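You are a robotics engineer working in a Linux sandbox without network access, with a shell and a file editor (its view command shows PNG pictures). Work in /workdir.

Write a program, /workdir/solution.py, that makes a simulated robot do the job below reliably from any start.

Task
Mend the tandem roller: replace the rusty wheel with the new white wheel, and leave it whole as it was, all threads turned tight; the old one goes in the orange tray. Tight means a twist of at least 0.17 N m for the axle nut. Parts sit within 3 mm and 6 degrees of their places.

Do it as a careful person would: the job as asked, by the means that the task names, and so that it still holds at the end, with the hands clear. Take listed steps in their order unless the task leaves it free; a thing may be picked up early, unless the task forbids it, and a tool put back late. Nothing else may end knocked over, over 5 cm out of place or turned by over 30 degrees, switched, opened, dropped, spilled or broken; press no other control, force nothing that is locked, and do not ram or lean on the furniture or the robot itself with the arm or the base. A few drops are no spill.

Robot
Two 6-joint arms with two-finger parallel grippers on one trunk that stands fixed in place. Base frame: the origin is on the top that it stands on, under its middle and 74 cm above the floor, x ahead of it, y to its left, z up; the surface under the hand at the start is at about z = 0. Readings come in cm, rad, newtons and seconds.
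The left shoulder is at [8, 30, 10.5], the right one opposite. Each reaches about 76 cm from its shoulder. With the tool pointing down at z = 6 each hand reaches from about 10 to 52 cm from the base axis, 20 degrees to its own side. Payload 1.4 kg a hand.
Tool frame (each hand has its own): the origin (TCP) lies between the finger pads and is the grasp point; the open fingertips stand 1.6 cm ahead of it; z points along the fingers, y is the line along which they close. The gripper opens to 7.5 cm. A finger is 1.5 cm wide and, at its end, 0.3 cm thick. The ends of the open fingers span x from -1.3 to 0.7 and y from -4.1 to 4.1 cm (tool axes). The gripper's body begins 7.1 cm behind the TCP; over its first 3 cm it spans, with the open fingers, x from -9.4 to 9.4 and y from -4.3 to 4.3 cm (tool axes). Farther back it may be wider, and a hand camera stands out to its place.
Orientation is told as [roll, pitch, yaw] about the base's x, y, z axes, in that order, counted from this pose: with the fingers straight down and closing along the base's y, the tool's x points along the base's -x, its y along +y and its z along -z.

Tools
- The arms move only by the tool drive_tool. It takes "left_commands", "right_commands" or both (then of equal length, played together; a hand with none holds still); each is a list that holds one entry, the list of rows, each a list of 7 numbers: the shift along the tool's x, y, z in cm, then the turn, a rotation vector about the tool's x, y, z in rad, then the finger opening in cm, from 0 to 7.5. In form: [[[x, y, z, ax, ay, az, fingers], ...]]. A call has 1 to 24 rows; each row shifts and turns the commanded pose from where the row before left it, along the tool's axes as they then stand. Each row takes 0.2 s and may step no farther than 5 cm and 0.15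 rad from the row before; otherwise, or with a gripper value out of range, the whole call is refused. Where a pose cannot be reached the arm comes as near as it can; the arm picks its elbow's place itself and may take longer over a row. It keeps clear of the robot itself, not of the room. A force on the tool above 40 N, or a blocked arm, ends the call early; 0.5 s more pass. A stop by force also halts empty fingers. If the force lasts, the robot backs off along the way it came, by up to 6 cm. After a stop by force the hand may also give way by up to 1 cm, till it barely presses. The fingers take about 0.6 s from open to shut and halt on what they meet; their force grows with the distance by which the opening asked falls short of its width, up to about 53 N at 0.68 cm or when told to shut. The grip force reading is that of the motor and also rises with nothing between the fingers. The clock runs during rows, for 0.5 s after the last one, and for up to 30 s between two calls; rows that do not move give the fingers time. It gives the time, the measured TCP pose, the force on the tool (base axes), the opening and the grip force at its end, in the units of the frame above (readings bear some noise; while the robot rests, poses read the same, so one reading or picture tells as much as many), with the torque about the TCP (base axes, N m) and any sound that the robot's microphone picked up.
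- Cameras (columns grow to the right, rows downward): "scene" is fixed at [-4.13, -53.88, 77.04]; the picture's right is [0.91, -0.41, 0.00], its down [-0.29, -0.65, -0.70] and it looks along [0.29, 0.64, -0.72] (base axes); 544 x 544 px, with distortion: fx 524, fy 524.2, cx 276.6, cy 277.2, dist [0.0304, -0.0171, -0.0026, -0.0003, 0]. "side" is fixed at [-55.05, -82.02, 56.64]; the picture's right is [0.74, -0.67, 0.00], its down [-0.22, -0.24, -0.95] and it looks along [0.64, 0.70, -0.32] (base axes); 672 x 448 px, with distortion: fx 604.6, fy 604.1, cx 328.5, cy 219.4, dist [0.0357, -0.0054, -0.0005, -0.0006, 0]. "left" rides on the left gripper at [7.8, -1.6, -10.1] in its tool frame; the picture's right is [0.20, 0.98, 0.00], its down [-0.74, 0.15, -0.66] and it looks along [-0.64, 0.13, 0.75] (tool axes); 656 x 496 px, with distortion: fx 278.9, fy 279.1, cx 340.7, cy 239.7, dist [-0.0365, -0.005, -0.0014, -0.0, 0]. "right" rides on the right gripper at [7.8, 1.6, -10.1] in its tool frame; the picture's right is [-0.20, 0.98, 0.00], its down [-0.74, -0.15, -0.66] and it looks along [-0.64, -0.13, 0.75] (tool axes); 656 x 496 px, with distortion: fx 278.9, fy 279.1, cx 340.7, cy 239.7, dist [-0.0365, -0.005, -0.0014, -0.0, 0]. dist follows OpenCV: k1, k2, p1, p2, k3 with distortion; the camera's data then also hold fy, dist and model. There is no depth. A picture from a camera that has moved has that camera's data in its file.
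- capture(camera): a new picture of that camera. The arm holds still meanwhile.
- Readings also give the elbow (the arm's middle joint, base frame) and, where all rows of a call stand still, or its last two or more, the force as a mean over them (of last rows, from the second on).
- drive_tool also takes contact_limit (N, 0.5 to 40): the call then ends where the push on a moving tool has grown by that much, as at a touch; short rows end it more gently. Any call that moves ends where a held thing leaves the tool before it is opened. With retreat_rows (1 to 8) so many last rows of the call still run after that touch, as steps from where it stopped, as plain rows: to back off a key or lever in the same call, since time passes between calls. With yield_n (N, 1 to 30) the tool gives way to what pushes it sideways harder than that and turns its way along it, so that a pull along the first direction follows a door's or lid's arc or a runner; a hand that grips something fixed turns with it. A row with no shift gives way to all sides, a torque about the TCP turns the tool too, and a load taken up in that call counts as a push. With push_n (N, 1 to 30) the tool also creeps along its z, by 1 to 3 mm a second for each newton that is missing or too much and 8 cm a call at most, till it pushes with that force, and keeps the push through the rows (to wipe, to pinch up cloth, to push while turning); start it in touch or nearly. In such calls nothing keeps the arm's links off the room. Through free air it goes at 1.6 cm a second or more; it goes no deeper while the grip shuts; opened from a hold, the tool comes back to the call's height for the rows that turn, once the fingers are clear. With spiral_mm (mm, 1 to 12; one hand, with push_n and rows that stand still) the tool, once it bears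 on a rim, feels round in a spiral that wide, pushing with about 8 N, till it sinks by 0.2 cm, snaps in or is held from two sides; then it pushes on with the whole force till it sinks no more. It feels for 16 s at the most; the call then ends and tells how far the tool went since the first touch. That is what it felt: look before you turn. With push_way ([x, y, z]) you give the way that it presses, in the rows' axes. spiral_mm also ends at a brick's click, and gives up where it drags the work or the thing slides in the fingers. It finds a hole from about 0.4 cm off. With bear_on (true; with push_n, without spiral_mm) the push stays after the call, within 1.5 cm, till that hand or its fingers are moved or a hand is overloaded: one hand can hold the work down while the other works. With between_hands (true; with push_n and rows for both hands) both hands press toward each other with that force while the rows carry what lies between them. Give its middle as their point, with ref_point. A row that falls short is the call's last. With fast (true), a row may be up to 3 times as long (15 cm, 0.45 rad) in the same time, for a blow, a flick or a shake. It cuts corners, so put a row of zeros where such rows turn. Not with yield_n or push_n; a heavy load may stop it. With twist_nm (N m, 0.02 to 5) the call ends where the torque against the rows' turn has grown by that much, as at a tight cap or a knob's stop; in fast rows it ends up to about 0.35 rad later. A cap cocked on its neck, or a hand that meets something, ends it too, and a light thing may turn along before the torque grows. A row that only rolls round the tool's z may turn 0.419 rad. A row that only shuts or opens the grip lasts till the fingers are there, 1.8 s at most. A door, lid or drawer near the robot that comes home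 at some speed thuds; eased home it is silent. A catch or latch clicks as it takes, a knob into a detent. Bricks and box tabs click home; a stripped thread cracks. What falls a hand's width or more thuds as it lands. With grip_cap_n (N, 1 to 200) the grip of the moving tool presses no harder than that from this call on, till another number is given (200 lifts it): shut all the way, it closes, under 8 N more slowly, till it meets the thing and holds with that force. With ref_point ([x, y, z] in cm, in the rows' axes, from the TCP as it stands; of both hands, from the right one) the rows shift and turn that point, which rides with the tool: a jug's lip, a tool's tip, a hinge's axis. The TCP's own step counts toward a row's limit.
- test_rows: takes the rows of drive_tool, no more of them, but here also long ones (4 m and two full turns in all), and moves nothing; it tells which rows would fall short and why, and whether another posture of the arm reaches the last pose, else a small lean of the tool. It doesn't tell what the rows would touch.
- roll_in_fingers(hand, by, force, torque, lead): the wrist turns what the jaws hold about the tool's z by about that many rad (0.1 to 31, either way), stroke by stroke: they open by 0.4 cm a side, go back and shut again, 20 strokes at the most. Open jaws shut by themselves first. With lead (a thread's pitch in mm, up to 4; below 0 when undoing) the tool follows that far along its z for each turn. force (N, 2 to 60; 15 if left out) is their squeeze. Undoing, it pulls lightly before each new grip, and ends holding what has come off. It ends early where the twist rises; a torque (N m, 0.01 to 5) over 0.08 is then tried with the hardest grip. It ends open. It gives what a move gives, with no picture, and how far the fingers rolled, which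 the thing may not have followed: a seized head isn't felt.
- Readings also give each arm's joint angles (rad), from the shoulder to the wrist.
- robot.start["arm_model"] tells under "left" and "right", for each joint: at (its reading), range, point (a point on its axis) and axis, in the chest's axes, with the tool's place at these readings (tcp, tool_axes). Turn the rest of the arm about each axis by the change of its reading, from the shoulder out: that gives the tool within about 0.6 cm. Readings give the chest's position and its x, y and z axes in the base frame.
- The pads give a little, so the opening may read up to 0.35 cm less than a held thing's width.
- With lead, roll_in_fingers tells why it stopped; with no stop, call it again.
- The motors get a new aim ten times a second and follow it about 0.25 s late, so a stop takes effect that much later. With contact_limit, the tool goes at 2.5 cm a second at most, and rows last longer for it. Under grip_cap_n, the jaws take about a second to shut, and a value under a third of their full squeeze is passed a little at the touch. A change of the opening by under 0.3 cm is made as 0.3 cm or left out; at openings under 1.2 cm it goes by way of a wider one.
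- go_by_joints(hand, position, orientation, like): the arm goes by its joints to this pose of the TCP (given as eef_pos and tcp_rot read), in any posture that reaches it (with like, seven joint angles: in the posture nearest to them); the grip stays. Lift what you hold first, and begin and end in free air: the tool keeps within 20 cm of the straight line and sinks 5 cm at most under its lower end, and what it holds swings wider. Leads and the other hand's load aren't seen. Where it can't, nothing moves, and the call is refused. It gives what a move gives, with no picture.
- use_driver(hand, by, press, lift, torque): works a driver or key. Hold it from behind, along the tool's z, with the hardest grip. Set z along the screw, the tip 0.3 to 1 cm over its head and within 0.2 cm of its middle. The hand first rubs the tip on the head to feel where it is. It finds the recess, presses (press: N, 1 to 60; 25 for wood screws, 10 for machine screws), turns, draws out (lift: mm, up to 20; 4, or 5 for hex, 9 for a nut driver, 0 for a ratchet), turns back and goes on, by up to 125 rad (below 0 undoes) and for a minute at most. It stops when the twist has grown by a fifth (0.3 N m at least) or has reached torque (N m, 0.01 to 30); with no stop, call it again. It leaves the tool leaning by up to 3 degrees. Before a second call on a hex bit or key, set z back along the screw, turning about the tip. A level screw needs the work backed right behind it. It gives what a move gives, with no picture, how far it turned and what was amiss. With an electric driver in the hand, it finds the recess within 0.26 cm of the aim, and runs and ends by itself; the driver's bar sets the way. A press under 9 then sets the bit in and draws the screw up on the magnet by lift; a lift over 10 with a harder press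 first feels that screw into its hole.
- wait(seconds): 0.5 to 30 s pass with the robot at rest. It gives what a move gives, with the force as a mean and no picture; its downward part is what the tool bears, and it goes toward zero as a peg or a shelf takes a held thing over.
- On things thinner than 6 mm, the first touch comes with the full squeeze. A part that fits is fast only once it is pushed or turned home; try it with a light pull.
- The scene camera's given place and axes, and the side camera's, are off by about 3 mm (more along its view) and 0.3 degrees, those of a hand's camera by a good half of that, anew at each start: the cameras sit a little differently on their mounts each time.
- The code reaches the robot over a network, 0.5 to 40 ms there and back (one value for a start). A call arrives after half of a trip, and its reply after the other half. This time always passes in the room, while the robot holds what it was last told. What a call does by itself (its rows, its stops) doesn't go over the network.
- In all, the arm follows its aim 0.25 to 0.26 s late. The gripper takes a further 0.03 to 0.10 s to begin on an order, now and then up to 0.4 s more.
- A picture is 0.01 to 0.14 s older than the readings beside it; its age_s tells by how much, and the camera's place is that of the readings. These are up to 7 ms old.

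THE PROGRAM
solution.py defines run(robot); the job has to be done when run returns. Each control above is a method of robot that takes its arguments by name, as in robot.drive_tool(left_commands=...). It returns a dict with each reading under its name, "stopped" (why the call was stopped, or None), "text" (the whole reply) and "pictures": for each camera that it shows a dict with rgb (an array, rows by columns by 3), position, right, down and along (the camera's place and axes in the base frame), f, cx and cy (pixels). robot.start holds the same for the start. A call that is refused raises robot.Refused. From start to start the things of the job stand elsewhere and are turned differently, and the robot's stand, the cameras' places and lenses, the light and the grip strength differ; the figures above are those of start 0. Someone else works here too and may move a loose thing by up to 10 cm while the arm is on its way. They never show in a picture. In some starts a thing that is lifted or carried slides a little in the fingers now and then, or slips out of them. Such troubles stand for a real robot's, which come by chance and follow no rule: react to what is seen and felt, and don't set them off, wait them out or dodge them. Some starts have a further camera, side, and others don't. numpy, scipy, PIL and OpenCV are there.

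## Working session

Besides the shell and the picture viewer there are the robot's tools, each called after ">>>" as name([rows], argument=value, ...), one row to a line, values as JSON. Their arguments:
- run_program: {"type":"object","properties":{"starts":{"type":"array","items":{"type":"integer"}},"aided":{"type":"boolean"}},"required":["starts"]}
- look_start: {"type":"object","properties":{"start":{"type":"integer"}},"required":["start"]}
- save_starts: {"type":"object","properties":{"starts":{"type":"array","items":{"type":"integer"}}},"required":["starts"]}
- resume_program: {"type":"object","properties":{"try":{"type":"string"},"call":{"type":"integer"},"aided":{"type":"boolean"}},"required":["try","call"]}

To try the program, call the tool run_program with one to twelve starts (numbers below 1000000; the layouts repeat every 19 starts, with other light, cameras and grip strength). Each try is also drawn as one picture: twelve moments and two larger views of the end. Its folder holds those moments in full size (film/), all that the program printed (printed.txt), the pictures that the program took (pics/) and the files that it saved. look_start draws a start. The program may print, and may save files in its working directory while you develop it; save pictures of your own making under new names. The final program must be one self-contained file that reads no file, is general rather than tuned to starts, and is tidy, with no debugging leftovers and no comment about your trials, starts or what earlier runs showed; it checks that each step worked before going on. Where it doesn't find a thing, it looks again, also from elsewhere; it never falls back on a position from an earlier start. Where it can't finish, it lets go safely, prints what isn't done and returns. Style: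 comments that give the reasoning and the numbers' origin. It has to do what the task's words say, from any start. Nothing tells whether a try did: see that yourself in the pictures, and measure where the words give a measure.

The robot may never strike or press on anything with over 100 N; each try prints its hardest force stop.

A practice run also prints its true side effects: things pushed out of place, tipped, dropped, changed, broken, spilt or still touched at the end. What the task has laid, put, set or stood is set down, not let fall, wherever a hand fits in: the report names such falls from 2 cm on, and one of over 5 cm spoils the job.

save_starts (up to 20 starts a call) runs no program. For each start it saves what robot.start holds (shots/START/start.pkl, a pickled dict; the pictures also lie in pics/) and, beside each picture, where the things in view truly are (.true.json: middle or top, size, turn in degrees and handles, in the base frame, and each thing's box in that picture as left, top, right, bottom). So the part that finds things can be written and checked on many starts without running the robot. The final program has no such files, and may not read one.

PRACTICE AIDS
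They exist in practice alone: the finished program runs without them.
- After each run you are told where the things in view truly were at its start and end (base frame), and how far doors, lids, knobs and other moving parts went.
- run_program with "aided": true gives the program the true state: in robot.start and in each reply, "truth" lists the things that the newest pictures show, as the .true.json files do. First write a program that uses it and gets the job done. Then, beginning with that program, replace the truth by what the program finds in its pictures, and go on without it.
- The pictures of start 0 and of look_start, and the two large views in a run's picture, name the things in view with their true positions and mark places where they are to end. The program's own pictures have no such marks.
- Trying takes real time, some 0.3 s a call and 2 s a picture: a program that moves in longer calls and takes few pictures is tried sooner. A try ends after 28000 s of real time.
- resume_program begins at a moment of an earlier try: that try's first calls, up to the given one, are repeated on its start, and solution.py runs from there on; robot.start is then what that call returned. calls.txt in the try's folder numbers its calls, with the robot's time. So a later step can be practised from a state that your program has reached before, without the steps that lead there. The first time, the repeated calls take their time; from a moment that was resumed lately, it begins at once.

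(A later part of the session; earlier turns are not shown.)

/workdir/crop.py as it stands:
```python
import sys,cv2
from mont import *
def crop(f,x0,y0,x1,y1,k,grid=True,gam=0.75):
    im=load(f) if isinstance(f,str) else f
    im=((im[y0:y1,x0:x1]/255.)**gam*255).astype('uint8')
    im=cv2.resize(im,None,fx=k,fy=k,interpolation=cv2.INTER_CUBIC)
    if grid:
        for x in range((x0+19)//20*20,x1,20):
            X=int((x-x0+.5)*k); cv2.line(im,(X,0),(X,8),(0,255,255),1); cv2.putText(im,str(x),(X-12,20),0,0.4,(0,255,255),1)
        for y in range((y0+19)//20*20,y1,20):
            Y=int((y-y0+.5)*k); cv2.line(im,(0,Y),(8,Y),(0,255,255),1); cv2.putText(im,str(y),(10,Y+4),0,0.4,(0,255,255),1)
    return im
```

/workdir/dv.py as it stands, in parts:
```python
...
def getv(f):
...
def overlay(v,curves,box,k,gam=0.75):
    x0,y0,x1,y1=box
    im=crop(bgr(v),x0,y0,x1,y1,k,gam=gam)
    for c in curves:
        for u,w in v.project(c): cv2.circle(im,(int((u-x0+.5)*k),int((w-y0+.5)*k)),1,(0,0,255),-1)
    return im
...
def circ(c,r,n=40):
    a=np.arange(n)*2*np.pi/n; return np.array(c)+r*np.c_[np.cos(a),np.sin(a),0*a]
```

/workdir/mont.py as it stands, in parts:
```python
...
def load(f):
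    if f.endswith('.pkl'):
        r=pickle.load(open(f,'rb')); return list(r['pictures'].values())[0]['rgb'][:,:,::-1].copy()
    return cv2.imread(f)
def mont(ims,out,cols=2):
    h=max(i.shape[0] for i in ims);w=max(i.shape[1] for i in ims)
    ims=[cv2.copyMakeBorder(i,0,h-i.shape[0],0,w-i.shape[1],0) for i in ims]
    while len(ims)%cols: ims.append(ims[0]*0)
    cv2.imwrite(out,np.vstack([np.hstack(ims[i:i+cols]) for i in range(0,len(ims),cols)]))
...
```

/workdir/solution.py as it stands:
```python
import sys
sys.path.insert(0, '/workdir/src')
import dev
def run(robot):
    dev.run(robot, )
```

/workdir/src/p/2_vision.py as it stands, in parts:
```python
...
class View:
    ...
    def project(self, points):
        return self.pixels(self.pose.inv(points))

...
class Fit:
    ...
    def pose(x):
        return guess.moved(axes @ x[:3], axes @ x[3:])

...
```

```bash
cd /workdir && sed -n 1,330p src/p/5_job.py
```

```text
# ----------------------------------------------------------------------------------------- the job

CLEAR = 0.6  # how high hand and load pass over things: low, so that a part that slips cannot fall far
TIGHT = 0.26  # N m beyond friction: half as much again as asked, and under half of what the grip can pass


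class Job:
    def __init__(self, robot):
        self.robot = robot
        self.arms = [Arm(robot, side) for side in ("left", "right")]
        self.busy = None  # the arm that is away from home
        self.roller, self.tray, self.plate = Roller(), Tray(), Plate()
        self.nuts = [Nut(), Nut()]
        self.kept, self.rusty, self.spare = Wheel("white"), Wheel("rust"), Wheel("white")
        self.things = [Stand(), self.roller, self.tray, self.plate, self.kept, self.rusty, self.spare] + self.nuts
        self.tables = {}  # the table's colour in each fixed camera
        self.rusty_side = None

    # Keeping clear of things.

    def standing(self, skip=()):
        held = [arm.part for arm in self.arms]
        return [thing for thing in self.things if thing.pose is not None and thing not in [*skip, *held]]

    def ground(self, points, margin, skip=()):
        """The height of whatever stands within margin of each point."""
        heights = np.zeros(points.shape[:-1])
        for thing in self.standing(skip):
            local = thing.pose.inv(points)
            for solid in thing.solids:
                top = thing.pose.p[2] + solid.top + (solid.radius + solid.half.max()) * np.sin(thing.pose.tilt)
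                heights = np.where(solid.distance(local) < margin, np.maximum(heights, top), heights)
        return heights

    def safe_height(self, arm, pose):
        """The TCP's height, no less than that of pose, at which the hand and its load are clear there."""
        points = [*fingers(arm.opening), Z * TIPS]
        if arm.part:
            points += [arm.held(arm.part.underside * scale) for scale in (0, 0.5, 1)]
        points = pose(np.vstack(points))
        # The robot itself keeps clear of its own trunk and feet.
        return pose.p[2] + max(0.0, (self.ground(points, 1.0, self.things[:1]) + CLEAR - points[:, 2]).max())

    def rise(self, arm, height):
        here = arm.pose
        if height > here.p[2] + 0.25:
            arm.travel(here.moved(Z * (height - here.p[2])))

    def go(self, arm, goal, opening=None):
        """Straight up till clear, then over whatever is in the way to the lowest clear pose above goal."""
        if self.busy not in (arm, None):
            self.park()
        self.busy = arm
        self.rise(arm, self.safe_height(arm, arm.pose))
        arm.opening = opening or arm.opening
        goal = goal.moved(Z * (self.safe_height(arm, goal) - goal.p[2]))
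        poses = [arm.pose] + arm.between(arm.pose, goal, 2.0)
        needs = np.array([self.safe_height(arm, pose) for pose in poses])
        heights = [(needs - 0.6 * np.array([pose.apart(other) for other in poses])).max() for pose in poses]
        if heights[0] > arm.pose.p[2] + 0.6 and poses[0].apart(goal) > 1:
            self.rise(arm, heights[0])
        if poses[0].apart(goal) > 1:  # ramps, not steps: the lagging arm cuts corners
            poses = [pose.moved(Z * (height - pose.p[2])) for pose, height in zip(poses, heights)]
            poses += arm.between(poses[-1], goal, 1.0)
        arm.follow(poses[1:])

    def park(self):
        if self.busy:
            self.go(self.busy, self.busy.home)
            self.busy = None

    # Looking.

    def overview(self, camera="scene"):
        view = View(self.robot.capture(camera=camera)["pictures"][camera])
        for points in self.arms[0].links() + self.arms[1].links():
            view.blank(view.pose.inv(points), 1)
        if camera not in self.tables:  # most of what lies between the arms is bare table
            self.tables[camera] = view.usual_colour(grid(np.arange(10, 36, 0.5), np.arange(-25, 25, 0.5)))
        view.table = self.tables[camera]
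        return view

    def look(self, arm):
        """A picture from the hand; if the roller is in it, the arm's model is corrected by it."""
        view = arm.capture()
        free = view.free.copy()
        if arm.part:
            outline = arm.part.underside
            view.blank(arm.mount.inv(arm.held(np.vstack([outline, outline + Z * arm.part.face]))))
        fit = fit_camera(view, self.roller, not arm.fixes)
        view.gauged = fit.share > 0.6 and fit.count >= (30 if arm.fixes else 70)
        view.fit = fit
        if view.gauged:
            arm.fix(fit.pose * arm.mount.inv)
            view.pose = fit.pose
            if arm.table is None:
                around = grid(np.arange(-12, 9, 0.5), np.arange(-17, 17, 0.5))
                view.table = arm.table = view.usual_colour(self.roller.pose(around)[Roller.base.distance(around) > 1][None])
        view.free = free
        return view

    def vantage(self, arm, point, height, twist=0.0):
        """A pose from which the hand's camera, which looks ahead, sees point; no farther out than is easy."""
        bearing = arm.bearing(point)
        out = np.clip(np.hypot(*(point - arm.pivots[0])[:2]), 22, 38)
        return Pose(arm.pivots[0] * (1, 1, 0) + turn(Z * bearing) @ (out, 0, height), pointing_down(bearing + twist))

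    def gauge(self, arm):
        """An arm's first look at the roller, from well above, since till then it may be 2 cm off."""
        for twist in (0, 0.6, -0.6):
            if not arm.fixes:
                if arm.mount is None:
                    arm.capture()
                self.go(arm, self.vantage(arm, self.roller.pose.p, 10, twist))
                self.look(arm)
        if not arm.fixes:
            raise Trouble(f"the {arm.side} camera does not find the roller")

    def lookouts(self):
        """Pictures of the table from ever more places. Each move of an arm also clears the fixed camera's view."""
        yield self.overview()
        if self.busy:
            self.park()
            yield self.overview()
        if "side" in self.robot.start["pictures"]:
            yield self.overview("side")
        for arm, inward in zip(self.arms, (-1, 1)):
            for bearing in (0.1, 0.7, 1.2):
                self.go(arm, self.vantage(arm, arm.pivots[0] + turn(Z * bearing * inward) @ X * 24, 14))
                if arm.table is not None:
                    yield self.look(arm)
                yield self.overview()

    def leads(self, view, thing, heights=(0.0, 1.4, 3.4)):
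        """Sightings of the thing, on the table or on the roller's levels, that are not a known twin of it."""
        twins = [other for other in self.standing([thing]) if other.name == thing.name]
        return [pose for height in heights[:1 if thing is self.tray else 3] for pose in sightings(view, thing, height)
                if -0.5 < self.ground(pose.p[None], 0.5, [thing])[0] - height < 1.9
                and all(pose.apart(twin.pose) > thing.extent * 1.4 for twin in twins)]

    def recognise(self, view, thing, guess):
        """The thing's exact pose near guess in a hand's picture, or None."""
        guesses = [guess] if thing is not self.plate else [guess, guess * level((1.4, 0, 0), np.pi)]
        spread = (1.0, 1.0, 0.3, 0.03, 0.03, 0.1)
        reaches = (30, 20, 12, 8, 4, 3, 2) if thing is self.tray else (10, 6, 4, 3, 2, 2)
        fit = max((fit_thing(view, thing, guess, spread, reaches=reaches) for guess in guesses), key=lambda fit: fit.count)
        self.last = fit
        if fit.share < 0.6 or fit.count < 25 or likeness(view, thing, fit.pose) < 0.5:
            return None
        return fit.pose if fit.pose.tilt > 0.08 else level(fit.pose.p, fit.pose.yaw)

    def pinpoint(self, view, thing):
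        """Updates the thing's pose from a hand's picture, also if it has been moved. Tells if it is there."""
        pose = self.recognise(view, thing, thing.pose)
        if pose is None:
            leads = sorted(self.leads(view, thing), key=thing.pose.apart)
            pose = next(filter(None, (self.recognise(view, thing, lead) for lead in leads[:4])), None)
        thing.pose = pose or thing.pose
        return pose is not None

    def search(self, thing, confirm):
        """Tries where the thing was last seen, then each sighting in ever more pictures, till confirm holds."""
        found = thing.pose is not None and confirm()
        for view in () if found else self.lookouts():
            for thing.pose in self.leads(view, thing)[:2]:
                found = confirm()
                if found:
                    return found
        if not found:
            thing.pose = None
            raise Trouble(f"the {thing.name} is not to be found")
        return found

    # Choosing how to hold a part and where to put it.

    def best_hold(self, arm, part, held, pose):
        """(merit, tool pose): the best way for the arm to have the part at pose. No merit below 0 will do."""
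        # The part must go straight up and down over the whole stud; elsewhere a centimetre is enough.
        lift = STUD_TOP + 0.3 - pose.p[2] if self.on_stud(part, pose) else 1.0
        hand = np.vstack([*fingers(part.width + part.play), BODY])
        options = [(-1.0, None)]
        for spin in np.arange(0, 2 * np.pi, np.pi / 12) if part.round else [0]:
            tool = pose * level((0, 0, 0), spin) * held.inv
            twist, points = abs(wrap(tool.yaw - arm.bearing(tool.p))), tool(hand)
            gaps = sum((self.ground(points, margin, [part]) < np.maximum(points[:, 2], 0) + 0.1).all()
                       for margin in (0.15, 0.5, 1.0))
            if gaps and twist < 2.1:
                room = min(arm.room(tool), arm.room(tool.moved(Z * lift)), 0.2) - 0.04
                options.append((room + (room > 0) * (0.05 * gaps - 0.02 * twist), tool))
        return max(options, key=lambda option: option[0])

    def on_stud(self, part, pose):
        hole = pose(Y * STUD_Y) if part is self.plate else pose.p
        return any(np.hypot(*(self.roller.seat(side, 0).p - hole)[:2]) < 0.5 for side in (-1, 1))

    def plan(self, part, places, arms):
        """(arm, held): a hand and a hold that serve at all the places, or None. Upright holds come first."""
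        options = []
        for pitch in (0, -0.25, 0.25):
            for yaw in [0] if part.round else [-np.pi / 2, np.pi / 2]:
                held = (Pose(part.tips, pointing_down(yaw, pitch)) * Pose(-TIPS * Z)).inv
                for arm in arms:
                    merit = min(self.best_hold(arm, part, held, place)[0] for place in places)
                    if merit > 0:
                        options.append((merit + 0.04 * (arm is self.busy) - 0.2 * abs(pitch), arm, held))
            if any(option[0] > 0.1 for option in options):
                break
        return max(options, key=lambda option: option[0])[1:] if options else None

    def free_spot(self, part, usable):
        """The nearest usable place for the part where fresh pictures show bare table all round it."""
        views = [self.overview()] + ([self.look(self.busy)] if self.busy and self.busy.fixes else [])
        bare = np.any([seen & masks["table"] for masks, seen in (view.colours(TABLE) for view in views)], 0)
        bare = cv2.medianBlur(bare.astype(np.uint8), 5)
        empty = (self.ground(TABLE, 0.5, [part]) == 0) & (np.linalg.norm(TABLE, axis=-1) > 13)
        spots = [level(p, self.roller.pose.yaw) for p in TABLE[::6, ::6][empty[::6, ::6]]
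                 if p[0] < self.roller.pose.p[0] + 2]  # not beyond the roller, where the leaflet stands
        spots.sort(key=part.pose.apart)
        for mask in (empty * bare, empty):  # if the arms hide too much, what is known of the table must do
            space = cv2.distanceTransform(np.pad(mask.astype(np.uint8), 1), cv2.DIST_L2, 5)[1:-1, 1:-1] * STEP
            for spot in spots:
                cells = (spot(part.underside) - TABLE[0, 0])[None, :, 1::-1] / STEP
                if View.sample(space, cells).min() > 2.2 and usable(spot):
                    return spot
        raise Trouble(f"there is no free place for the {part.name}")

    # Picking and placing.

    def approach(self, part, target):
        """Brings a hand over the part and sees it there. Gives (arm, held), or None if it is not there."""
        for _ in range(4):
            plan = (target and self.plan(part, [part.pose, target], self.arms)) or self.plan(part, [part.pose], self.arms)
            if plan is None:
                return None
            (arm, held), before = plan, part.pose
            self.gauge(arm)
            self.go(arm, self.best_hold(arm, part, held, before)[1], part.width + part.play)
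            if not self.pinpoint(self.look(arm), part):
                return None
            if before.apart(part.pose) < 0.8 and (part.round or abs(wrap(before.yaw - part.pose.yaw)) < 0.1):
                return plan
        return None

    def take(self, part, target):
        arm, held = self.search(part, lambda: self.approach(part, target))
        tool = self.best_hold(arm, part, held, part.pose)[1]
        if tool is None:
            raise Trouble(f"the fingers do not fit round the {part.name}")
        self.lower_onto(arm, tool)
        arm.jaws(max(0, part.width - 1))  # 0.7 short of the width gives the full squeeze
        self.note_grip(arm, part, held)
        return arm

    def lower_onto(self, arm, tool):
        over = tool.moved(Z * (arm.pose.p[2] - tool.p[2]))
        if arm.pose.apart(over) > 0.25 or abs(wrap(arm.pose.yaw - tool.yaw)) > 0.1:
            arm.travel(over)
        arm.travel(tool, 0.7)
        if arm.pose.p[2] > tool.p[2] + 0.7 or arm.settle(tool, within=(0.2, 0.12, 0.025, 0.05), tries=6) > 3:
            raise Trouble("the fingers met something on their way down")

    def note_grip(self, arm, part, held):
        """The pads centre and square the part between them; along them it stays as it lay."""
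        lay = arm.pose.inv(part.pose(part.tips))
        arm.part, arm.held = part, held.moved((lay - held(part.tips)) * (1, 0, 1))
        self.check_grip(arm)

    def check_grip(self, arm):
        if not -0.4 < arm.width - arm.part.width < 0.2:  # the pads give by up to 0.35
            raise Trouble(f"the {arm.part.name} is not between the fingers")

    def measure(self, arm):
        """Looks how the part sits in the fingers now. It can slide along the pads and swivel between them."""
        self.check_grip(arm)
        view, part = self.look(arm), arm.part
        if part.round:
            view.free = view.whole  # these hide the fingers, not the other way round
        tool = arm.pose
        for shift, swivel in [(0, 0), (0.5, 0), (0, 0.3), (0, -0.3), (0.5, 0.3), (0.5, -0.3)]:
            guess = tool * Pose(Z * (TIPS + shift), turn(Y * swivel)) * Pose(-Z * TIPS) * arm.held
            fit = self.last = fit_thing(view, part, guess, (0.3, 0.05, 0.3, 0.01, 0.1, 0.01), tool.R)
            if fit.share > 0.6:
                arm.held, part.pose = tool.inv * fit.pose, fit.pose
                return
        raise Trouble(f"the {part.name} does not sit in the fingers as it should")

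    def carry(self, arm, target):
        """Takes the held part to just above target; gives target turned as the hand will set it down."""
        merit, tool = self.best_hold(arm, arm.part, arm.held, target)
        if merit <= 0:
            raise Trouble(f"the {arm.part.name} cannot be set down as it is held")
        self.go(arm, tool)
        target = tool * arm.held
        self.measure(arm)
        return target

    def put(self, arm, target):
        part = arm.part
        target = self.carry(arm, target)
        if self.on_stud(part, target):
            self.find_stud(arm, target)
        arm.travel(target.moved(-0.2 * Z) * arm.held.inv, 0.5, free=False)  # 0.2 too deep is about 4 N
        self.check_grip(arm)
        self.let_go(arm)

    def let_go(self, arm):
        part, pose = arm.part, arm.pose * arm.held
        arm.send([arm.q], free=False, fast=True)  # no more push, so that the hand does not jump
        arm.jaws(part.width + part.play)
        part.pose, arm.part = level(pose.p, pose.yaw), None
        self.rise(arm, self.safe_height(arm, arm.pose))

    def find_stud(self, arm, target):
        """Gets the held part's hole over the stud's tip and 0.3 cm down it.

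        The tip's chamfer takes up about 0.15 cm. If the part stays on top, try a little way off: first along
        the line of sight, in which the camera tells least.
        """
        part, middle = arm.part, arm.held.p
        holes = np.outer((-1, 1) if part is self.plate else (0,), Y * STUD_Y)
        for along, across in [(0, 0), (0, 0), (1, 0), (-1, 0), (0, 1), (0, -1), (2, 0), (-2, 0)]:
            aside = turn(Z * arm.pose.yaw) @ (0.12 * along, 0.12 * across, 0)
            entry = target.moved(aside + Z * (STUD_TOP + 0.25 - target.p[2]))
            arm.travel(entry * arm.held.inv, 0.5)
            for _ in range(3):
                arm.settle(entry * arm.held.inv, middle, (0.06, 0.1, 0.015, 0.012 if part is self.plate else 0.05))
                self.measure(arm)
                if np.abs(part.pose(holes) - entry(holes))[:, :2].max() < 0.08:
                    break
            arm.travel(entry.moved(-0.75 * Z) * arm.held.inv, 0.25, free=False)
```

```bash
cd /workdir && sed -n 331,600p src/p/5_job.py; cat src/dev.py dv.py ed.py build.sh; ls runs tmp
```

```text
            self.measure(arm)
            if part.pose(holes)[:, 2].max() < STUD_TOP - 0.17:
                return
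        raise Trouble(f"the {part.name} does not go on the stud")

    def lies_at(self, arm, part, target):
        """Checks by a fresh picture that the part lies where it was put."""
        if not self.pinpoint(self.look(arm), part):
            return False
        if not self.on_stud(part, target):
            return part.pose.apart(target) < 2 and part.pose.tilt < 0.1
        if self.on_stud(part, part.pose) and abs(part.pose.p[2] - target.p[2]) < 0.25 and part.pose.tilt < 0.1:
            part.pose = target
            return True
        return False

    def recover(self, arm):
        """After a mishap: sets down what is still held, or notes where it may have fallen, and lifts the hand."""
        if arm.part and -0.4 < arm.width - arm.part.width < 0.2 and arm.width > 0.05:
            part = arm.part
            part.pose = arm.pose * arm.held
            try:
                spot = self.free_spot(part, lambda spot: self.best_hold(arm, part, arm.held, spot)[0] > 0)
                tool = self.best_hold(arm, part, arm.held, spot)[1]
                self.go(arm, tool)
                arm.travel(tool, 0.5, free=False)
            except Trouble as trouble:
                print("While setting down:", trouble)
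        if arm.part:
            part = arm.part
            self.let_go(arm)
            below = self.ground(part.pose.p[None], 0.0, [part])[0]
            part.pose = level((*part.pose.p[:2], min(below, part.pose.p[2])), part.pose.yaw)
        else:
            arm.jaws(max(arm.opening, arm.width + 1.2, 2.5) if arm.opening < 6 else arm.opening)
            self.rise(arm, self.safe_height(arm, arm.pose))

    def persist(self, step, *args):
        """Does a step, starting it afresh after each mishap."""
        for tries_left in range(5, -1, -1):
            try:
                return step(*args)
            except Trouble as trouble:
                if not tries_left:
                    raise
                print(f"Trying again: {trouble}.")
                if self.busy:
                    self.recover(self.busy)

    def move(self, part, target):
        """Takes the part to target, by way of the table if no one hand reaches both places."""
        for _ in range(3):
            arm = self.take(part, target)
            direct = self.best_hold(arm, part, arm.held, target)[0] > 0
            goal = target if direct else self.free_spot(part, lambda spot: (
                self.best_hold(arm, part, arm.held, spot)[0] > 0 and self.plan(part, [spot, target], self.arms)))
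            self.put(arm, goal)
            if not self.lies_at(arm, part, goal):
                raise Trouble(f"the {part.name} does not lie where it was put")
            if direct:
                return
        raise Trouble(f"the {part.name} cannot be brought to its place")

    def set_aside(self, arm):
        part = arm.part
        spot = self.free_spot(part, lambda spot: self.best_hold(arm, part, arm.held, spot)[0] > 0.15)
        self.put(arm, spot)
        self.pinpoint(self.look(arm), part)

    # The nuts. The last joint turns a little over half a turn, so they are turned stroke by stroke.

    def stroke_range(self, nut):
        """(arm, low, high): the arm that can swing farthest round the nut, and between which yaws."""
        options = []
        for arm in self.arms:
            run = []
            for yaw in arm.bearing(nut.pose.p) + np.arange(-2.2, 2.2, 0.05):
                fits = arm.room(Pose(nut.pose.p * (1, 1, 0) + Z * (STUD_TOP + 2), pointing_down(yaw))) > 0.09
                run = run + [yaw] if fits else []
                if run:
                    far = np.hypot(*(nut.pose.p - arm.pivots[0])[:2])
                    options.append((run[-1] - run[0] - 0.03 * far, arm, run[0], run[-1]))
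        if not options:
            raise Trouble("no hand reaches the nut")
        return max(options, key=lambda option: option[0])[1:]

    def nut_grip(self, nut, yaw):
        """The fingertips stay 0.35 cm off the plate, more than the arm strays in a swing."""
        tips = max(nut.pose.p[2] + 0.2, NUT_SEAT + 0.35)
        return Pose((*nut.pose.p[:2], tips + TIPS), pointing_down(yaw))

    def nut_height(self, arm, nut):
        """Sees how far the nut is up its stud; None if it is not there."""
        view = self.look(arm)
        fit = self.last = fit_thing(view, nut, nut.pose, (0.04, 0.04, 0.4, 0.01, 0.01, 0.01))
        if fit.share < 0.6 or likeness(view, nut, fit.pose) < 0.5:
            return None
        nut.pose = level((*nut.pose.p[:2], fit.pose.p[2]))
        return fit.pose.p[2]

    def straddle(self, arm, nut, yaw):
        """Comes down round the nut on its stud, fingers open. Tells if the nut is there."""
        self.gauge(arm)
        self.go(arm, self.nut_grip(nut, yaw), nut.width + nut.play)
        if self.nut_height(arm, nut) is None:
            return False
        self.lower_onto(arm, self.nut_grip(nut, yaw))
        return True

    def swing_back(self, arm, nut, yaw):
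        bearing = arm.bearing(nut.pose.p)
        now = bearing + wrap(arm.pose.yaw - bearing)
        arm.opening = nut.width + nut.play
        arm.roll(self.nut_grip(nut, now), nut.pose.p, yaw - now, free=True)
        arm.settle(self.nut_grip(nut, yaw), within=(0.25, 0.18, 0.03, 0.2), tries=4)

    def squared(self, arm, nut):
        """The pose into which the closing fingers pull the hand."""
        here = Pose(arm.pose.p, pointing_down(arm.pose.yaw))
        return here * Pose(Y * here.inv(nut.pose.p)[1])

    def unscrew(self, nut, side):
        """Turns the nut off its stud and lays it on the table."""
        if nut.pose is None or not self.on_stud(nut, nut.pose):
            return self.search(nut, lambda: self.approach(nut, None))
        nut.pose = self.roller.seat(side, max(NUT_SEAT, min(THREAD_START, nut.pose.p[2])))
        arm, low, high = self.stroke_range(nut)
        if not self.straddle(arm, nut, low):
            return self.search(nut, lambda: self.approach(nut, None))
        gain = LEAD * (high - low) / (2 * np.pi)
        for stroke in range(int(3 * (THREAD_START - NUT_SEAT) / gain)):
            if stroke % 3 == 2:
                self.nut_height(arm, nut)
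            start, arm.opening = self.squared(arm, nut), nut.width - 1
            # Once most of the thread is undone, each stroke ends with a pull: the hand rises if the nut is off.
            pull = 0.6 * (max(stroke * gain, nut.pose.p[2] - NUT_SEAT) > 0.35)
            stop = arm.roll(start, nut.pose.p, high - low, gain, pull)
            if stop or arm.width < nut.width - 0.4:
                raise Trouble("the fingers slid off the nut")
            risen = arm.pose.p[2] - start.p[2]
            if pull and risen > gain + 0.35:
                nut.pose = nut.pose.moved(Z * risen)
                self.note_grip(arm, nut, (Pose(nut.tips, DOWN) * Pose(-TIPS * Z)).inv)
                return self.set_aside(arm)
            nut.pose = nut.pose.moved(Z * gain * (nut.pose.p[2] < THREAD_START))
            self.swing_back(arm, nut, low)
        raise Trouble("the nut does not come off")

    def screw_on(self, nut, side):
        """Sets the nut on its stud, runs it down and tightens it."""
        if nut.pose is None or not self.on_stud(nut, nut.pose):
            self.move(nut, self.roller.seat(side, THREAD_START))
        arm, low, high = self.stroke_range(nut)
        if not self.straddle(arm, nut, high):
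            nut.pose = None
            raise Trouble("the nut is not on its stud")
        gain = LEAD * (high - low) / (2 * np.pi)
        for stroke in range(int(3 * (THREAD_START - NUT_SEAT) / gain)):
            start, arm.opening = self.squared(arm, nut), nut.width - 1
            push = 0.2 * (nut.pose.p[2] > THREAD_START - 0.15)  # till the thread has caught
            # The stop comes up to 0.35 rad late, which adds about 0.25 N m: still less than the grip passes.
            stop = arm.roll(start.moved(-Z * push), nut.pose.p, low - high, -gain, twist_nm=0.12)
            if arm.width < nut.width - 0.4:
                raise Trouble("the fingers slid off the nut")
            nut.pose = nut.pose.moved(-Z * gain * (not stop and nut.pose.p[2] > NUT_SEAT))
            self.swing_back(arm, nut, (low + high) / 2 + 0.5 if stop else high)
            if stop or stroke % 3 == 2:
                height = self.nut_height(arm, nut)
                if height is None:
                    raise Trouble("the nut is not to be seen on its stud")
                if stop and height < NUT_SEAT + 0.15 and self.tighten(arm, nut):
                    arm.jaws(nut.width + nut.play)
                    return self.rise(arm, self.safe_height(arm, arm.pose))
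                if stop:
                    self.swing_back(arm, nut, high)
        raise Trouble("the nut does not come down tight")

    def tighten(self, arm, nut):
        """Turns in steps of 3 degrees (0.04 N m each on a seated nut) till the torque read says it is tight."""
        arm.roll(self.nut_grip(nut, arm.pose.yaw), nut.pose.p, -0.2, free=True)
        friction = max(arm.torque, 0.03)  # what turning the open hand the same way reads
        start, torques = self.squared(arm, nut), [0.0]
        arm.jaws(nut.width - 1)
        for step in range(16):
            arm.roll(Pose(nut.pose.p, turn(-Z * 0.05 * step)) * start.moved(-nut.pose.p), nut.pose.p, -0.05)
            torques.append(arm.torque - friction)
            if min(torques[-2:]) > TIGHT:
                break
        self.torques = torques
        return sorted(torques)[-2] > TIGHT - 0.04 and arm.width > nut.width - 0.4

    # The steps.

    def find_roller(self):
        """It is nearly the same either way round, so both ways are fitted."""
        for view in self.lookouts():
            fits = [fit_thing(view, self.roller, guess * flip, (1, 1, 0.001, 1e-4, 1e-4, 0.05), reaches=(5, 3, 2, 2))
                    for guess in sightings(view, self.roller, 0.0) for flip in (Pose(), level((1.2, 0, 0), np.pi))]
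            fits = [fit for fit in fits if fit.share > 0.8 and fit.count > 85]  # about half of its outline
            if fits:
                pose = max(fits, key=lambda fit: fit.count).pose
                self.last = max(fits, key=lambda fit: fit.count)
                self.roller.pose = level(pose.p, pose.yaw)
                self.plate.pose = self.roller.seat(0, PLATE_SEAT)
                for side, nut, wheel in zip((-1, 1), self.nuts, (self.rusty, self.kept)):
                    nut.pose, wheel.pose = self.roller.seat(side, NUT_SEAT), self.roller.seat(side, WHEEL_SEAT)
                for thing in (self.tray, self.spare):
                    thing.pose = next(iter(self.leads(view, thing, [0.0])), None)
                return
        raise Trouble("the roller is not to be found")

    def lift_plate(self):
        if self.plate.pose is None or self.plate.pose.p[2] > 1:
            self.set_aside(self.take(self.plate, None))
        else:
            self.search(self.plate, lambda: self.approach(self.plate, None))

    def tell_wheels(self):
        """With the plate off, both wheels lie open to view."""
        for view in self.lookouts():
            rust = {side: likeness(view, self.rusty, self.roller.seat(side, WHEEL_SEAT)) for side in (-1, 1)}
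            side = max(rust, key=rust.get)
            if rust[side] > rust[-side] + 0.3:
                self.rusty_side = side
                self.rusty.pose, self.kept.pose = (self.roller.seat(s, WHEEL_SEAT) for s in (side, -side))
                return
        raise Trouble("the rusty wheel cannot be told from the good one")

    def see_tray(self):
        arm = min(self.arms, key=lambda arm: np.linalg.norm(arm.pivots[0] - self.tray.pose.p))
        self.gauge(arm)
        self.go(arm, self.vantage(arm, self.tray.pose.p, 10))
        return self.pinpoint(self.look(arm), self.tray)

    def discard_rusty(self):
        self.search(self.tray, self.see_tray)
        self.move(self.rusty, level((*self.tray.pose.p[:2], Tray.floor)))

    def fit_spare(self):
        self.move(self.spare, self.roller.seat(self.rusty_side, WHEEL_SEAT))

    def fit_plate(self):
        self.move(self.plate, self.roller.seat(0, PLATE_SEAT))

    def steps(self):
        return [("find the roller", self.find_roller),
                ("take the first nut off", self.unscrew, self.nuts[1], 1),
                ("take the second nut off", self.unscrew, self.nuts[0], -1),
                ("lift the side plate off", self.lift_plate),
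                ("tell which wheel is rusty", self.tell_wheels),
                ("put the rusty wheel in the tray", self.discard_rusty),
                ("put the new wheel on", self.fit_spare),
                ("put the side plate back", self.fit_plate),
                ("tighten the first nut", self.screw_on, self.nuts[1], 1),
                ("tighten the second nut", self.screw_on, self.nuts[0], -1)]


def run(robot):
    job = Job(robot)
    steps = job.steps()
    try:
        while steps:
            job.persist(*steps[0][1:])
            steps.pop(0)
        print("The roller is mended.")
    except (Trouble, robot.Refused) as trouble:
        print(f"Stopped: {trouble}. Not done: {', '.join(step[0] for step in steps)}.")
        if job.busy:
            job.recover(job.busy)
    job.park()
"""Development wrapper: logs, saves pictures and the job's state. Not part of the solution."""
import pickle, time, traceback, numpy as np
import sol
from sol import *
np.set_printoptions(linewidth=250, suppress=True, precision=2)
class Spy:
    def __init__(s, robot, n=0):
        s.r, s.start, s.Refused, s.n, s.t, s.truth = robot, robot.start, robot.Refused, n, robot.start.get('time_s', 0), None
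    def __getattr__(s, k):
        f = getattr(s.r, k)
        def g(**kw):
            r = f(**kw); s.n += 1; s.last = r; s.t = r.get('time_s', s.t); s.truth = r.get('truth', s.truth)
            if k == 'drive_tool':
                extra = [l for l in r['text'].split('\n') if not l.startswith(('time_s', 'left_', 'right_', 'chest')) and 'joints allow' not in l]
                if extra: log('!!', extra)
            return r
        return g
G = {}
def log(*a):
    s = G['spy']; print(f'[{s.n} {s.t:.0f}s]', *a, file=G['f'], flush=True)
def rel(p):
    return G['job'].roller.pose.inv(p) if G['job'].roller.pose is not None else p
def true_near(name, p):
    """truth of the nearest thing of that name, in the true roller frame"""
    s = G['spy']
    if not s.truth or 'O' not in G: return ''
    key = {'new white wheel': 'white wheel'}.get(name, name)
    c = [(np.array([*t['centre'][:2], t['foot_top_z'][0]]) - G['O'] - (0.7 * (key == 'side plate'), 0, 0), t['tilt'], t['yaw']) for t in s.truth if t['name'] == key and 'centre' in t]
    if not c: return 'true: unseen'
    b = min(c, key=lambda c: np.linalg.norm(c[0] - p)); return f'true {b[0]} tilt {b[1]} yaw {b[2]}'
def freeze(job):
    keep = [(o, o.robot) for o in [job] + job.arms]
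    for o, _ in keep: o.robot = None
    last, job.last = getattr(job, 'last', None), None
    b = pickle.dumps(job)
    for o, r in keep: o.robot = r
    job.last = last
    return b
def patch():
    def wrap_(cls, name, after=None, before=None):
        f = getattr(cls, name)
        def g(self, *a, **k):
            if before: before(self, *a, **k)
            r = f(self, *a, **k)
            if after: after(self, r, *a, **k)
            return r
        setattr(cls, name, g)
    def keep(job, v, tag):
        s = G['spy']; pic = list(s.last['pictures'].values())[0]
        pickle.dump(dict(pictures={tag: pic}, side=tag, cam=(v.pose.p, v.pose.R), table=v.table, free=np.packbits(v.free), job=freeze(job), truth=s.truth, O=G.get('O')), open(f'v{s.n:04d}_{tag}.pkl', 'wb'))
    def b_look(job, arm): G['before'] = arm.pose
    def a_look(job, v, arm):
        g = G['before'].gap(arm.pose)
        log('look', arm.side, v.fit.count, round(v.fit.share, 2), 'corr' if v.gauged else 'NOFIX', g[:3], np.degrees(g[3:]).round(1), 'at', rel(arm.pose.p), 'yaw', round(np.degrees(arm.pose.yaw)), 'tilt', round(np.degrees(arm.pose.tilt), 1), 'w', arm.width)
        keep(job, v, arm.side)
    wrap_(Job, 'look', a_look, b_look)
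    wrap_(Job, 'overview', lambda job, v, camera='scene': (log('overview', camera), keep(job, v, camera)))
    def fit_log(tag, job, thing, extra=''):
        f = job.last; p = rel(f.pose.p)
        log('  ', tag, thing.name, f.count, round(f.share, 2), p, 'tilt', round(np.degrees(f.pose.tilt), 1), 'yaw', round(np.degrees(f.pose.yaw), 1), extra, true_near(thing.name, p))
    wrap_(Job, 'recognise', lambda job, r, v, thing, guess, *a, **k: fit_log('seen' if r else 'NOT', job, thing, round(likeness(v, thing, job.last.pose), 2)))
    wrap_(Job, 'nut_height', lambda job, r, arm, nut: fit_log('height' if r else 'NOT', job, nut))
    wrap_(Job, 'measure', lambda job, r, arm, *a, **k: fit_log('held', job, arm.part, f'{arm.held.p} x {job.last.x}'))
    wrap_(Job, 'tighten', lambda job, r, arm, nut: log('tighten', r, np.array(job.torques)))
    wrap_(Job, 'free_spot', lambda job, r, part, u: log('spot', part.name, rel(r.p)))
    wrap_(Job, 'go', before=lambda job, arm, goal, *a, **k: log('go', arm.side, rel(goal.p), round(np.degrees(goal.yaw)), 'tilt', round(np.degrees(goal.tilt))))
    def b_settle(arm, *a, **k): G['n0'] = G['spy'].n
    wrap_(Arm, 'settle', lambda arm, r, *a, **k: G['spy'].n > G['n0'] and log('   settle', round(r, 2), 'calls', G['spy'].n - G['n0']), b_settle)
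    def state(arm): return rel(arm.pose.p), 'yaw', round(np.degrees(arm.pose.yaw)), 'tilt', round(np.degrees(arm.pose.tilt), 1), 'w', arm.width, 'g', arm.reply[arm.side + '_grasp_force'], 'F', arm.reply[arm.side + '_wrist_force'], 'T', arm.torque
    wrap_(Arm, 'roll', lambda arm, r, start, c, by, *a, **k: abs(by) > .1 and log('   roll', round(np.degrees(by)), *state(arm), true_near('axle nut', rel(c))))
    wrap_(Arm, 'travel', lambda arm, r, goal, *a, **k: log('   travel', rel(goal.p), '->', *state(arm)))
    wrap_(Arm, 'jaws', lambda arm, r, o: log('   jaws', o, *state(arm)))
    def b_rec(job, arm): log('RECOVER', arm.side, arm.part and arm.part.name)
    wrap_(Job, 'recover', before=b_rec)
    def pr(*a):
        log('PRINT', *a); print(*a)
    sol.print = pr
def run(robot, resume=None, only=None, call=None):
    t0 = time.time(); G['f'] = open('log.txt', 'w')
    spy = G['spy'] = Spy(robot); first = 0
    patch()
    if resume:
        d = pickle.load(open('/workdir/runs/' + resume, 'rb')); job = pickle.loads(d['job']); first, spy.n = d['step'], d['n']
        if d.get('O') is not None: G['O'] = d['O']
        for o in [job] + job.arms: o.robot = spy
    else:
        job = Job(spy)
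        if 'truth' in robot.start:
            G['O'] = np.array([[*t['centre'][:2], 0] for t in robot.start['truth'] if t['name'] == 'side plate'][0]) - (0.7, 0, 0)
    G['job'] = job
    if callable(only): return only(job)
    steps = job.steps()
    try:
        for i in range(first, len(steps)):
            if only and i not in only: continue
            pickle.dump(dict(job=freeze(job), step=i, n=spy.n, O=G.get('O')), open(f'state{i}.pkl', 'wb'))
            log('=== STEP', i, steps[i][0], f'real {time.time() - t0:.0f}s')
            job.persist(*steps[i][1:])
        job.park(); sol.print('done')
    except Exception as e:
        log(traceback.format_exc()); sol.print('FAILED', steps[i][0], repr(e))
    log('cal', [getattr(a, 'cal', None) for a in job.arms], f'real {time.time() - t0:.0f}s')
import pickle,sys,glob
sys.path.insert(0,'/workdir/src')
from sol import *
from crop import crop
from mont import mont,load
np.set_printoptions(linewidth=200,suppress=True,precision=2)
def getv(f):
    r=pickle.load(open(f,'rb')); v=View(r['pictures'][r['side']]); v.r=r
    if 'cam' in r:
        v.pose=Pose(*r['cam']); v.table=r['table']; v.job=pickle.loads(r['job']); v.O=v.job.roller.pose
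        v.free=np.unpackbits(r['free'])[:v.free.size].reshape(v.free.shape)
        v.arm={a.side:a for a in v.job.arms}.get(r['side'])
    else:
        v.mount=Pose(*r['mount']); v.tool=Pose(*r['pose']); v.pose=v.tool*v.mount; v.O=Pose(*r['O'])
    return v
def ray(v,u,w):
    p=np.array([[[u,w]]],float)
    K=np.array([[v.f[0],0,v.c[0]],[0,v.f[1],v.c[1]],[0,0,1]])
    x=cv2.undistortPoints(p,K,v.dist)[0,0]
    return v.pose.R@np.r_[x,1]
def onz(v,u,w,z):
    d=ray(v,u,w); return v.pose.p+d*(z-v.pose.p[2])/d[2]
def bgr(v): return np.ascontiguousarray(v.r['pictures'][v.r['side']]['rgb'][:,:,::-1])
def overlay(v,curves,box,k,gam=0.75):
    x0,y0,x1,y1=box
    im=crop(bgr(v),x0,y0,x1,y1,k,gam=gam)
    for c in curves:
        for u,w in v.project(c): cv2.circle(im,(int((u-x0+.5)*k),int((w-y0+.5)*k)),1,(0,0,255),-1)
    return im
def showfit(v,fit,size=420,pad=12):
    goal,miss,found,rows,normal=fit.dbg; uv=goal+miss[:,None]*normal
    x0,y0=np.maximum(uv.min(0)-pad,0).astype(int); x1,y1=np.minimum(uv.max(0)+pad,v.free.shape[::-1]).astype(int)
    k=size/max(x1-x0,y1-y0); im=crop(bgr(v),x0,y0,x1,y1,k,grid=False)
    for p,m,f in zip(uv,miss,found):
        cv2.circle(im,tuple(((p-(x0,y0)+.5)*k).astype(int)),2,(0,255,0) if f and abs(m)<.7 else (0,0,255),-1)
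    cv2.putText(im,f'{fit.count} {fit.share:.2f}',(3,15),0,.5,(0,255,255),1)
    return im
def circ(c,r,n=40):
    a=np.arange(n)*2*np.pi/n; return np.array(c)+r*np.c_[np.cos(a),np.sin(a),0*a]
def rep(f,a,b):
    import glob
    p=glob.glob('/workdir/src/p/%s_*.py'%f)[0] if len(str(f))==1 else f
    s=open(p).read(); assert s.count(a)==1,(f,s.count(a),a); open(p,'w').write(s.replace(a,b))
def between(f,a,b,new):
    import glob
    p=glob.glob('/workdir/src/p/%s_*.py'%f)[0] if len(str(f))==1 else f
    s=open(p).read(); assert s.count(a)==1,(f,s.count(a),a); i=s.index(a); j=s.index(b,i+1) if b else len(s); open(p,'w').write(s[:i]+new+s[j:])
cd /workdir; cat src/p/[1-5]_*.py > src/sol.py
cat > solution.py <<EOT
import sys
sys.path.insert(0, '/workdir/src')
import dev
def run(robot):
    dev.run(robot, $1)
EOT
runs:
002_start0
003_start0
004_start0
004_start2
005_start0
006_start0
007_start0
008_start0
009_start0
010_start0
011_start0
012_start0
013_start0

tmp:
a.png
an2.pkl
b.png
c.png
col.py
det.py
m.png
m0.png
m1.png
m2.png
m3.png
rect.py
run.py
```

```bash
cd /workdir && ls runs/01[0-3]_start0 && cat crop.py mont.py | head -60; cat tmp/run.py | head -40
```

```text
runs/010_start0:
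calls.txt
film
film.png
pics
printed.txt
solution.py

runs/011_start0:
001_a.pkl
002_b.pkl
003_c.pkl
004_d.pkl
005_e.pkl
006_t.pkl
007_t.pkl
008_t.pkl
009_t.pkl
010_t.pkl
011_t.pkl
012_t.pkl
013_t.pkl
014_t.pkl
calls.txt
film
film.png
pics
printed.txt
solution.py

runs/012_start0:
001_a.pkl
002_a.pkl
003_t.pkl
004_t.pkl
005_end.pkl
calls.txt
film
film.png
pics
printed.txt
solution.py

runs/013_start0:
001_a.pkl
002_a.pkl
003_t.pkl
004_t.pkl
005_t.pkl
006_end.pkl
calls.txt
film
film.png
pics
printed.txt
solution.py
import sys,cv2
from mont import *
def crop(f,x0,y0,x1,y1,k,grid=True,gam=0.75):
    im=load(f) if isinstance(f,str) else f
    im=((im[y0:y1,x0:x1]/255.)**gam*255).astype('uint8')
    im=cv2.resize(im,None,fx=k,fy=k,interpolation=cv2.INTER_CUBIC)
    if grid:
        for x in range((x0+19)//20*20,x1,20):
            X=int((x-x0+.5)*k); cv2.line(im,(X,0),(X,8),(0,255,255),1); cv2.putText(im,str(x),(X-12,20),0,0.4,(0,255,255),1)
        for y in range((y0+19)//20*20,y1,20):
            Y=int((y-y0+.5)*k); cv2.line(im,(0,Y),(8,Y),(0,255,255),1); cv2.putText(im,str(y),(10,Y+4),0,0.4,(0,255,255),1)
    return im
import sys,pickle,cv2,numpy as np
def load(f):
    if f.endswith('.pkl'):
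        r=pickle.load(open(f,'rb')); return list(r['pictures'].values())[0]['rgb'][:,:,::-1].copy()
    return cv2.imread(f)
def mont(ims,out,cols=2):
    h=max(i.shape[0] for i in ims);w=max(i.shape[1] for i in ims)
    ims=[cv2.copyMakeBorder(i,0,h-i.shape[0],0,w-i.shape[1],0) for i in ims]
    while len(ims)%cols: ims.append(ims[0]*0)
    cv2.imwrite(out,np.vstack([np.hstack(ims[i:i+cols]) for i in range(0,len(ims),cols)]))
if __name__=='__main__':
    ims=[]
    for f in sys.argv[3:]:
        im=load(f); cv2.putText(im,f.split('/')[-1],(5,im.shape[0]-8),0,0.6,(0,255,255),2); ims.append(im)
    mont(ims,sys.argv[1],int(sys.argv[2]))
def nut_in_hand(A,v,guess):
    def outline(eye):
        a=np.linspace(0,2*np.pi,40,endpoint=False)
        return np.vstack([arc((0,0,.65),.3,a[::2],LIGHTER)])
    return None
def orbit(A,centre,by,rise,rate=0.25,tail=(),head=(),**o):
    here=A.pose; n=int(abs(by)/rate)+1
    path=[A.joints_for(Pose(centre+turn(Z*s*by)@(here.p-centre)+Z*s*rise,turn(Z*s*by)@here.R)) for s in np.arange(n+1)/n]
    aims,lead=[],np.clip(A.aim-A.q,-STICK,STICK)
    for k,(a,b) in enumerate(zip(path,path[1:])):
        lead=np.clip(lead+6*(b-a),-STICK,STICK)
        aims.append(b+lead+(k<n-1)*(b-a)*(0,0,0,.3,.3,.3))
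    return A.send(aims+aims[-1:],free=False,**o)
def run(robot):
    import glob
    fs=sorted(glob.glob('/workdir/runs/011_start0/0*.pkl'))
    s=pickle.load(open(fs[-1],'rb'))
    O=Pose(*s['O']);A=Arm(robot,'left');A.opening=1.5
    A.mount=Pose(*s['mount'])
    A.fix(Pose([32.82,4.56,5.37],pointing_down(np.radians(57)))); A.fixes=[]
    locate(A,O,'a'); A.fixes=A.fixes[-1:]; locate(A,O,'a')
    a,b=np.radians([-43-100,-43+100])
    c=O([0,3.6,0])
    for k,by in enumerate((-190,-100,-190)):
        ok=orbit(A,c,np.radians(by),-.05,fast=True,twist_nm=.12); say(A,'turned');locate(A,O,'t')
        if k==2: break
        A.jaws(3.7); A.sweep(O([0,3.6,5.45]),yaw_of(A.pose.R),b);say(A,'back')
        A.jaws(1.5)
    WATCH[:]=[]
    for k in range(20):
        d=np.radians(-4)
        here=A.chain(A.aim+A.offsets)[0]; g=Pose(c+turn(Z*d)@(here.p-c),turn(Z*d)@here.R)
        A.send([A.solve(g,A.aim+A.offsets)-A.offsets],free=False)
        r=A.reply; n=[t for t in things(r,'axle nut') if t['centre'][1]>2]
        print(k,round(np.degrees(yaw_of(A.pose.R)),1),r['left_wrist_torque'][2],A.width,n[0]['yaw'],[l for l in r['text'].split('\n') if not l.startswith(('time','left','right','chest'))])
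    A.jaws(3.7); A.travel(A.pose.moved([0,0,3]));WATCH[:]=['axle nut'];locate(A,O,'end')
```

```bash
cd /workdir && sh build.sh "" && cat > tmp/n1.py <<'E'
import sys; sys.path.insert(0,'/workdir')
from dv import *
for f in sorted(glob.glob('runs/00[6-9]_start0/*.pkl')+glob.glob('runs/011_start0/*.pkl')):
    r=pickle.load(open(f,'rb'))
    t=[(np.round(x['centre'],2).tolist(),x['foot_top_z'],x['tilt']) for x in (r.get('truth') or []) if x['name']=='axle nut']
    print(f,list(r.keys())[-6:] if f.endswith('001_a.pkl') else '',np.round(r['pose'][0],1) if 'pose' in r else None,r.get('left_gripper_width'),t)
E
python3 tmp/n1.py
```

```text
runs/007_start0/001_a.pkl ['pictures', 'side', 'width', 'mount', 'pose', 'O'] [32.6  3.9 10.9] None [([32.8, 4.6, 4.2], [3.6, 4.9], 0), ([32.8, -2.6, 4.2], [3.6, 4.9], 0)]
runs/007_start0/002_b.pkl  [32.9  4.6  7.1] None [([32.8, 4.6, 4.2], [3.6, 4.9], 0), ([32.8, -2.6, 4.2], [3.6, 4.9], 0)]
runs/007_start0/003_b.pkl  [32.9  4.6  5.2] None [([32.8, 4.6, 4.2], [3.6, 4.9], 0), ([32.8, -2.6, 4.2], [3.6, 4.9], 0)]
runs/007_start0/004_c.pkl  [32.8  4.6  5.3] None [([32.8, 4.6, 4.2], [3.6, 4.9], 0), ([32.8, -2.6, 4.2], [3.6, 4.9], 0)]
runs/007_start0/005_r.pkl  [33.1  4.4  4.4] None [([32.8, 4.6, 4.3], [3.6, 4.9], 0), ([32.8, -2.6, 4.2], [3.6, 4.9], 0)]
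runs/007_start0/006_r.pkl  [33.1  4.4  4.4] None [([32.8, 4.6, 4.3], [3.6, 4.9], 0), ([32.8, -2.6, 4.2], [3.6, 4.9], 0)]
runs/007_start0/007_r.pkl  [33.1  4.4  4.4] None [([32.8, 4.6, 4.3], [3.6, 4.9], 0), ([32.8, -2.6, 4.2], [3.6, 4.9], 0)]
runs/007_start0/008_r.pkl  [33.1  4.4  4.4] None [([32.8, 4.6, 4.3], [3.6, 4.9], 0), ([32.8, -2.6, 4.2], [3.6, 4.9], 0)]
runs/007_start0/009_r.pkl  [33.1  4.4  4.4] None [([32.8, 4.6, 4.3], [3.6, 4.9], 0), ([32.8, -2.6, 4.2], [3.6, 4.9], 0)]Traceback (most recent call last):
  File "/workdir/tmp/n1.py", line 5, in <module>
    t=[(np.round(x['centre'],2).tolist(),x['foot_top_z'],x['tilt']) for x in (r.get('truth') or []) if x['name']=='axle nut']
                                                                              ^^^^^
AttributeError: 'int' object has no attribute 'get'
```

```bash
cd /workdir && cat > tmp/n1.py <<'E'
import sys; sys.path.insert(0,'/workdir')
from dv import *
for f in sorted(glob.glob('runs/00[8-9]_start0/0*.pkl')+glob.glob('runs/01[01]_start0/0*.pkl')):
    r=pickle.load(open(f,'rb'))
    t=[(np.round(x['centre'],2).tolist(),x['foot_top_z'],x['tilt']) for x in (r.get('truth') or []) if x['name']=='axle nut']
    print(f[5:],np.round(r['pose'][0],1) if 'pose' in r else None,round(r['width'],1),t[:1])
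E
python3 tmp/n1.py
```

```text
009_start0/001_a.pkl [32.7  3.9 10.9] 7.5 [([32.8, 4.6, 4.2], [3.6, 4.9], 0)]
009_start0/002_b.pkl [32.5  4.8  7. ] 3.7 [([32.8, 4.6, 4.2], [3.6, 4.9], 0)]
009_start0/003_t.pkl [32.7  4.5  5.5] 2.2 [([32.8, 4.6, 4.3], [3.7, 5.0], 0)]
009_start0/004_t.pkl [32.8  4.6  5.4] 2.2 [([32.8, 4.6, 4.4], [3.7, 5.0], 0)]
009_start0/005_t.pkl [32.8  4.6  5.4] 2.3 [([32.8, 4.6, 4.4], [3.8, 5.1], 0)]
009_start0/006_t.pkl [32.8  4.6  5.5] 2.2 [([32.8, 4.6, 4.5], [3.8, 5.1], 0)]
009_start0/007_t.pkl [32.8  4.6  5.5] 2.2 [([32.8, 4.6, 4.5], [3.9, 5.2], 0)]
009_start0/008_t.pkl [32.8  4.6  5.7] 2.3 [([32.8, 4.6, 4.6], [3.9, 5.2], 0)]
009_start0/009_t.pkl [32.7  4.5  5.6] 2.2 [([32.8, 4.6, 4.6], [4.0, 5.3], 0)]
009_start0/010_t.pkl [32.8  4.6  5.9] 2.3 [([32.8, 4.6, 4.7], [4.0, 5.3], 0)]
009_start0/011_t.pkl [32.8  4.6  5.9] 2.2 [([32.8, 4.6, 4.7], [4.1, 5.4], 0)]
009_start0/012_t.pkl [32.8  4.6  6. ] 2.2 [([32.8, 4.6, 4.8], [4.1, 5.5], 0)]
009_start0/013_t.pkl [33.   4.4  6.5] 2.3 [([33.1, 4.4, 5.4], [4.8, 6.1], 0)]
009_start0/014_up.pkl [33.3  4.2  7.4] 2.3 [([33.3, 4.2, 6.3], [5.6, 7.0], 1)]
009_start0/015_away.pkl [24.8  8.9  7. ] 2.3 [([24.8, 8.8, 5.9], [5.3, 6.6], 1)]
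011_start0/001_a.pkl [32.8  4.5  7.8] 2.3 [([32.8, 4.5, 6.7], [6.0, 7.4], 1)]
011_start0/002_b.pkl [32.7  4.9  7. ] 2.3 [([32.7, 4.9, 5.9], [5.2, 6.6], 2)]
011_start0/003_c.pkl [32.9  4.6  6.6] 2.3 [([32.9, 4.6, 5.5], [4.9, 6.2], 1)]
011_start0/004_d.pkl [32.8  4.6  5.9] 2.3 [([32.8, 4.6, 4.8], [4.2, 5.5], 0)]
011_start0/005_e.pkl [32.8  4.6  5.9] 2.3 [([32.8, 4.6, 4.8], [4.2, 5.5], 0)]
011_start0/006_t.pkl [32.8  4.6  5.9] 2.3 [([32.8, 4.6, 4.8], [4.1, 5.4], 0)]
011_start0/007_t.pkl [33.   4.8  6. ] 2.2 [([32.8, 4.6, 4.7], [4.1, 5.4], 0)]
011_start0/008_t.pkl [32.9  4.7  5.9] 2.2 [([32.8, 4.6, 4.7], [4.0, 5.3], 0)]
011_start0/009_t.pkl [33.1  4.8  5.9] 2.3 [([32.8, 4.6, 4.6], [4.0, 5.3], 0)]
011_start0/010_t.pkl [32.8  4.6  5.8] 2.2 [([32.8, 4.6, 4.6], [3.9, 5.2], 0)]
011_start0/011_t.pkl [32.9  4.7  5.7] 2.3 [([32.8, 4.6, 4.5], [3.9, 5.2], 0)]
011_start0/012_t.pkl [32.9  4.7  5.7] 2.2 [([32.8, 4.6, 4.5], [3.8, 5.1], 0)]
011_start0/013_t.pkl [32.8  4.6  5.6] 2.2 [([32.8, 4.6, 4.4], [3.8, 5.1], 0)]
011_start0/014_t.pkl [33.   4.7  5.5] 2.3 [([32.8, 4.6, 4.4], [3.7, 5.0], 0)]
```

```bash
cd /workdir && cat > tmp/n2.py <<'E'
import sys; sys.path.insert(0,'/workdir')
from dv import *
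ims=[]
for f,z,c in (('009_start0/002_b',3.6,(0,3.6)),('009_start0/015_away',5.3,None),('011_start0/001_a',6.05,None),('011_start0/014_t',3.7,(0,3.6))):
    v=getv('runs/'+f+'.pkl')
    t=[x for x in v.r['truth'] if x['name']=='axle nut'][0]
    p=v.O((*c,z)) if c else np.array([*t['centre'][:2],z])
    print(v.O.p,p,v.pose.p)
    uv=v.project(p+Z*.6).astype(int)
    box=(uv[0]-50,uv[1]-50,uv[0]+50,uv[1]+50)
    ims.append(overlay(v,[circ(p,1.2,24),circ(p+Z*1.3,1.2,24),circ(p+Z*1.3,.3,8)],box,6))
mont(ims,'tmp/a.png',2)
E
python3 tmp/n2.py
```

```text
[32.8  1.   0. ] [32.8  4.6  3.6] [37.62 10.59 16.76]
[32.8  1.   0. ] [24.8  8.8  5.3] [29.74 14.88 16.76]
[32.8  1.   0. ] [32.8   4.5   6.05] [37.67 10.42 17.57]
[32.8  1.   0. ] [32.8  4.6  3.7] [37.61 10.75 15.37]
```

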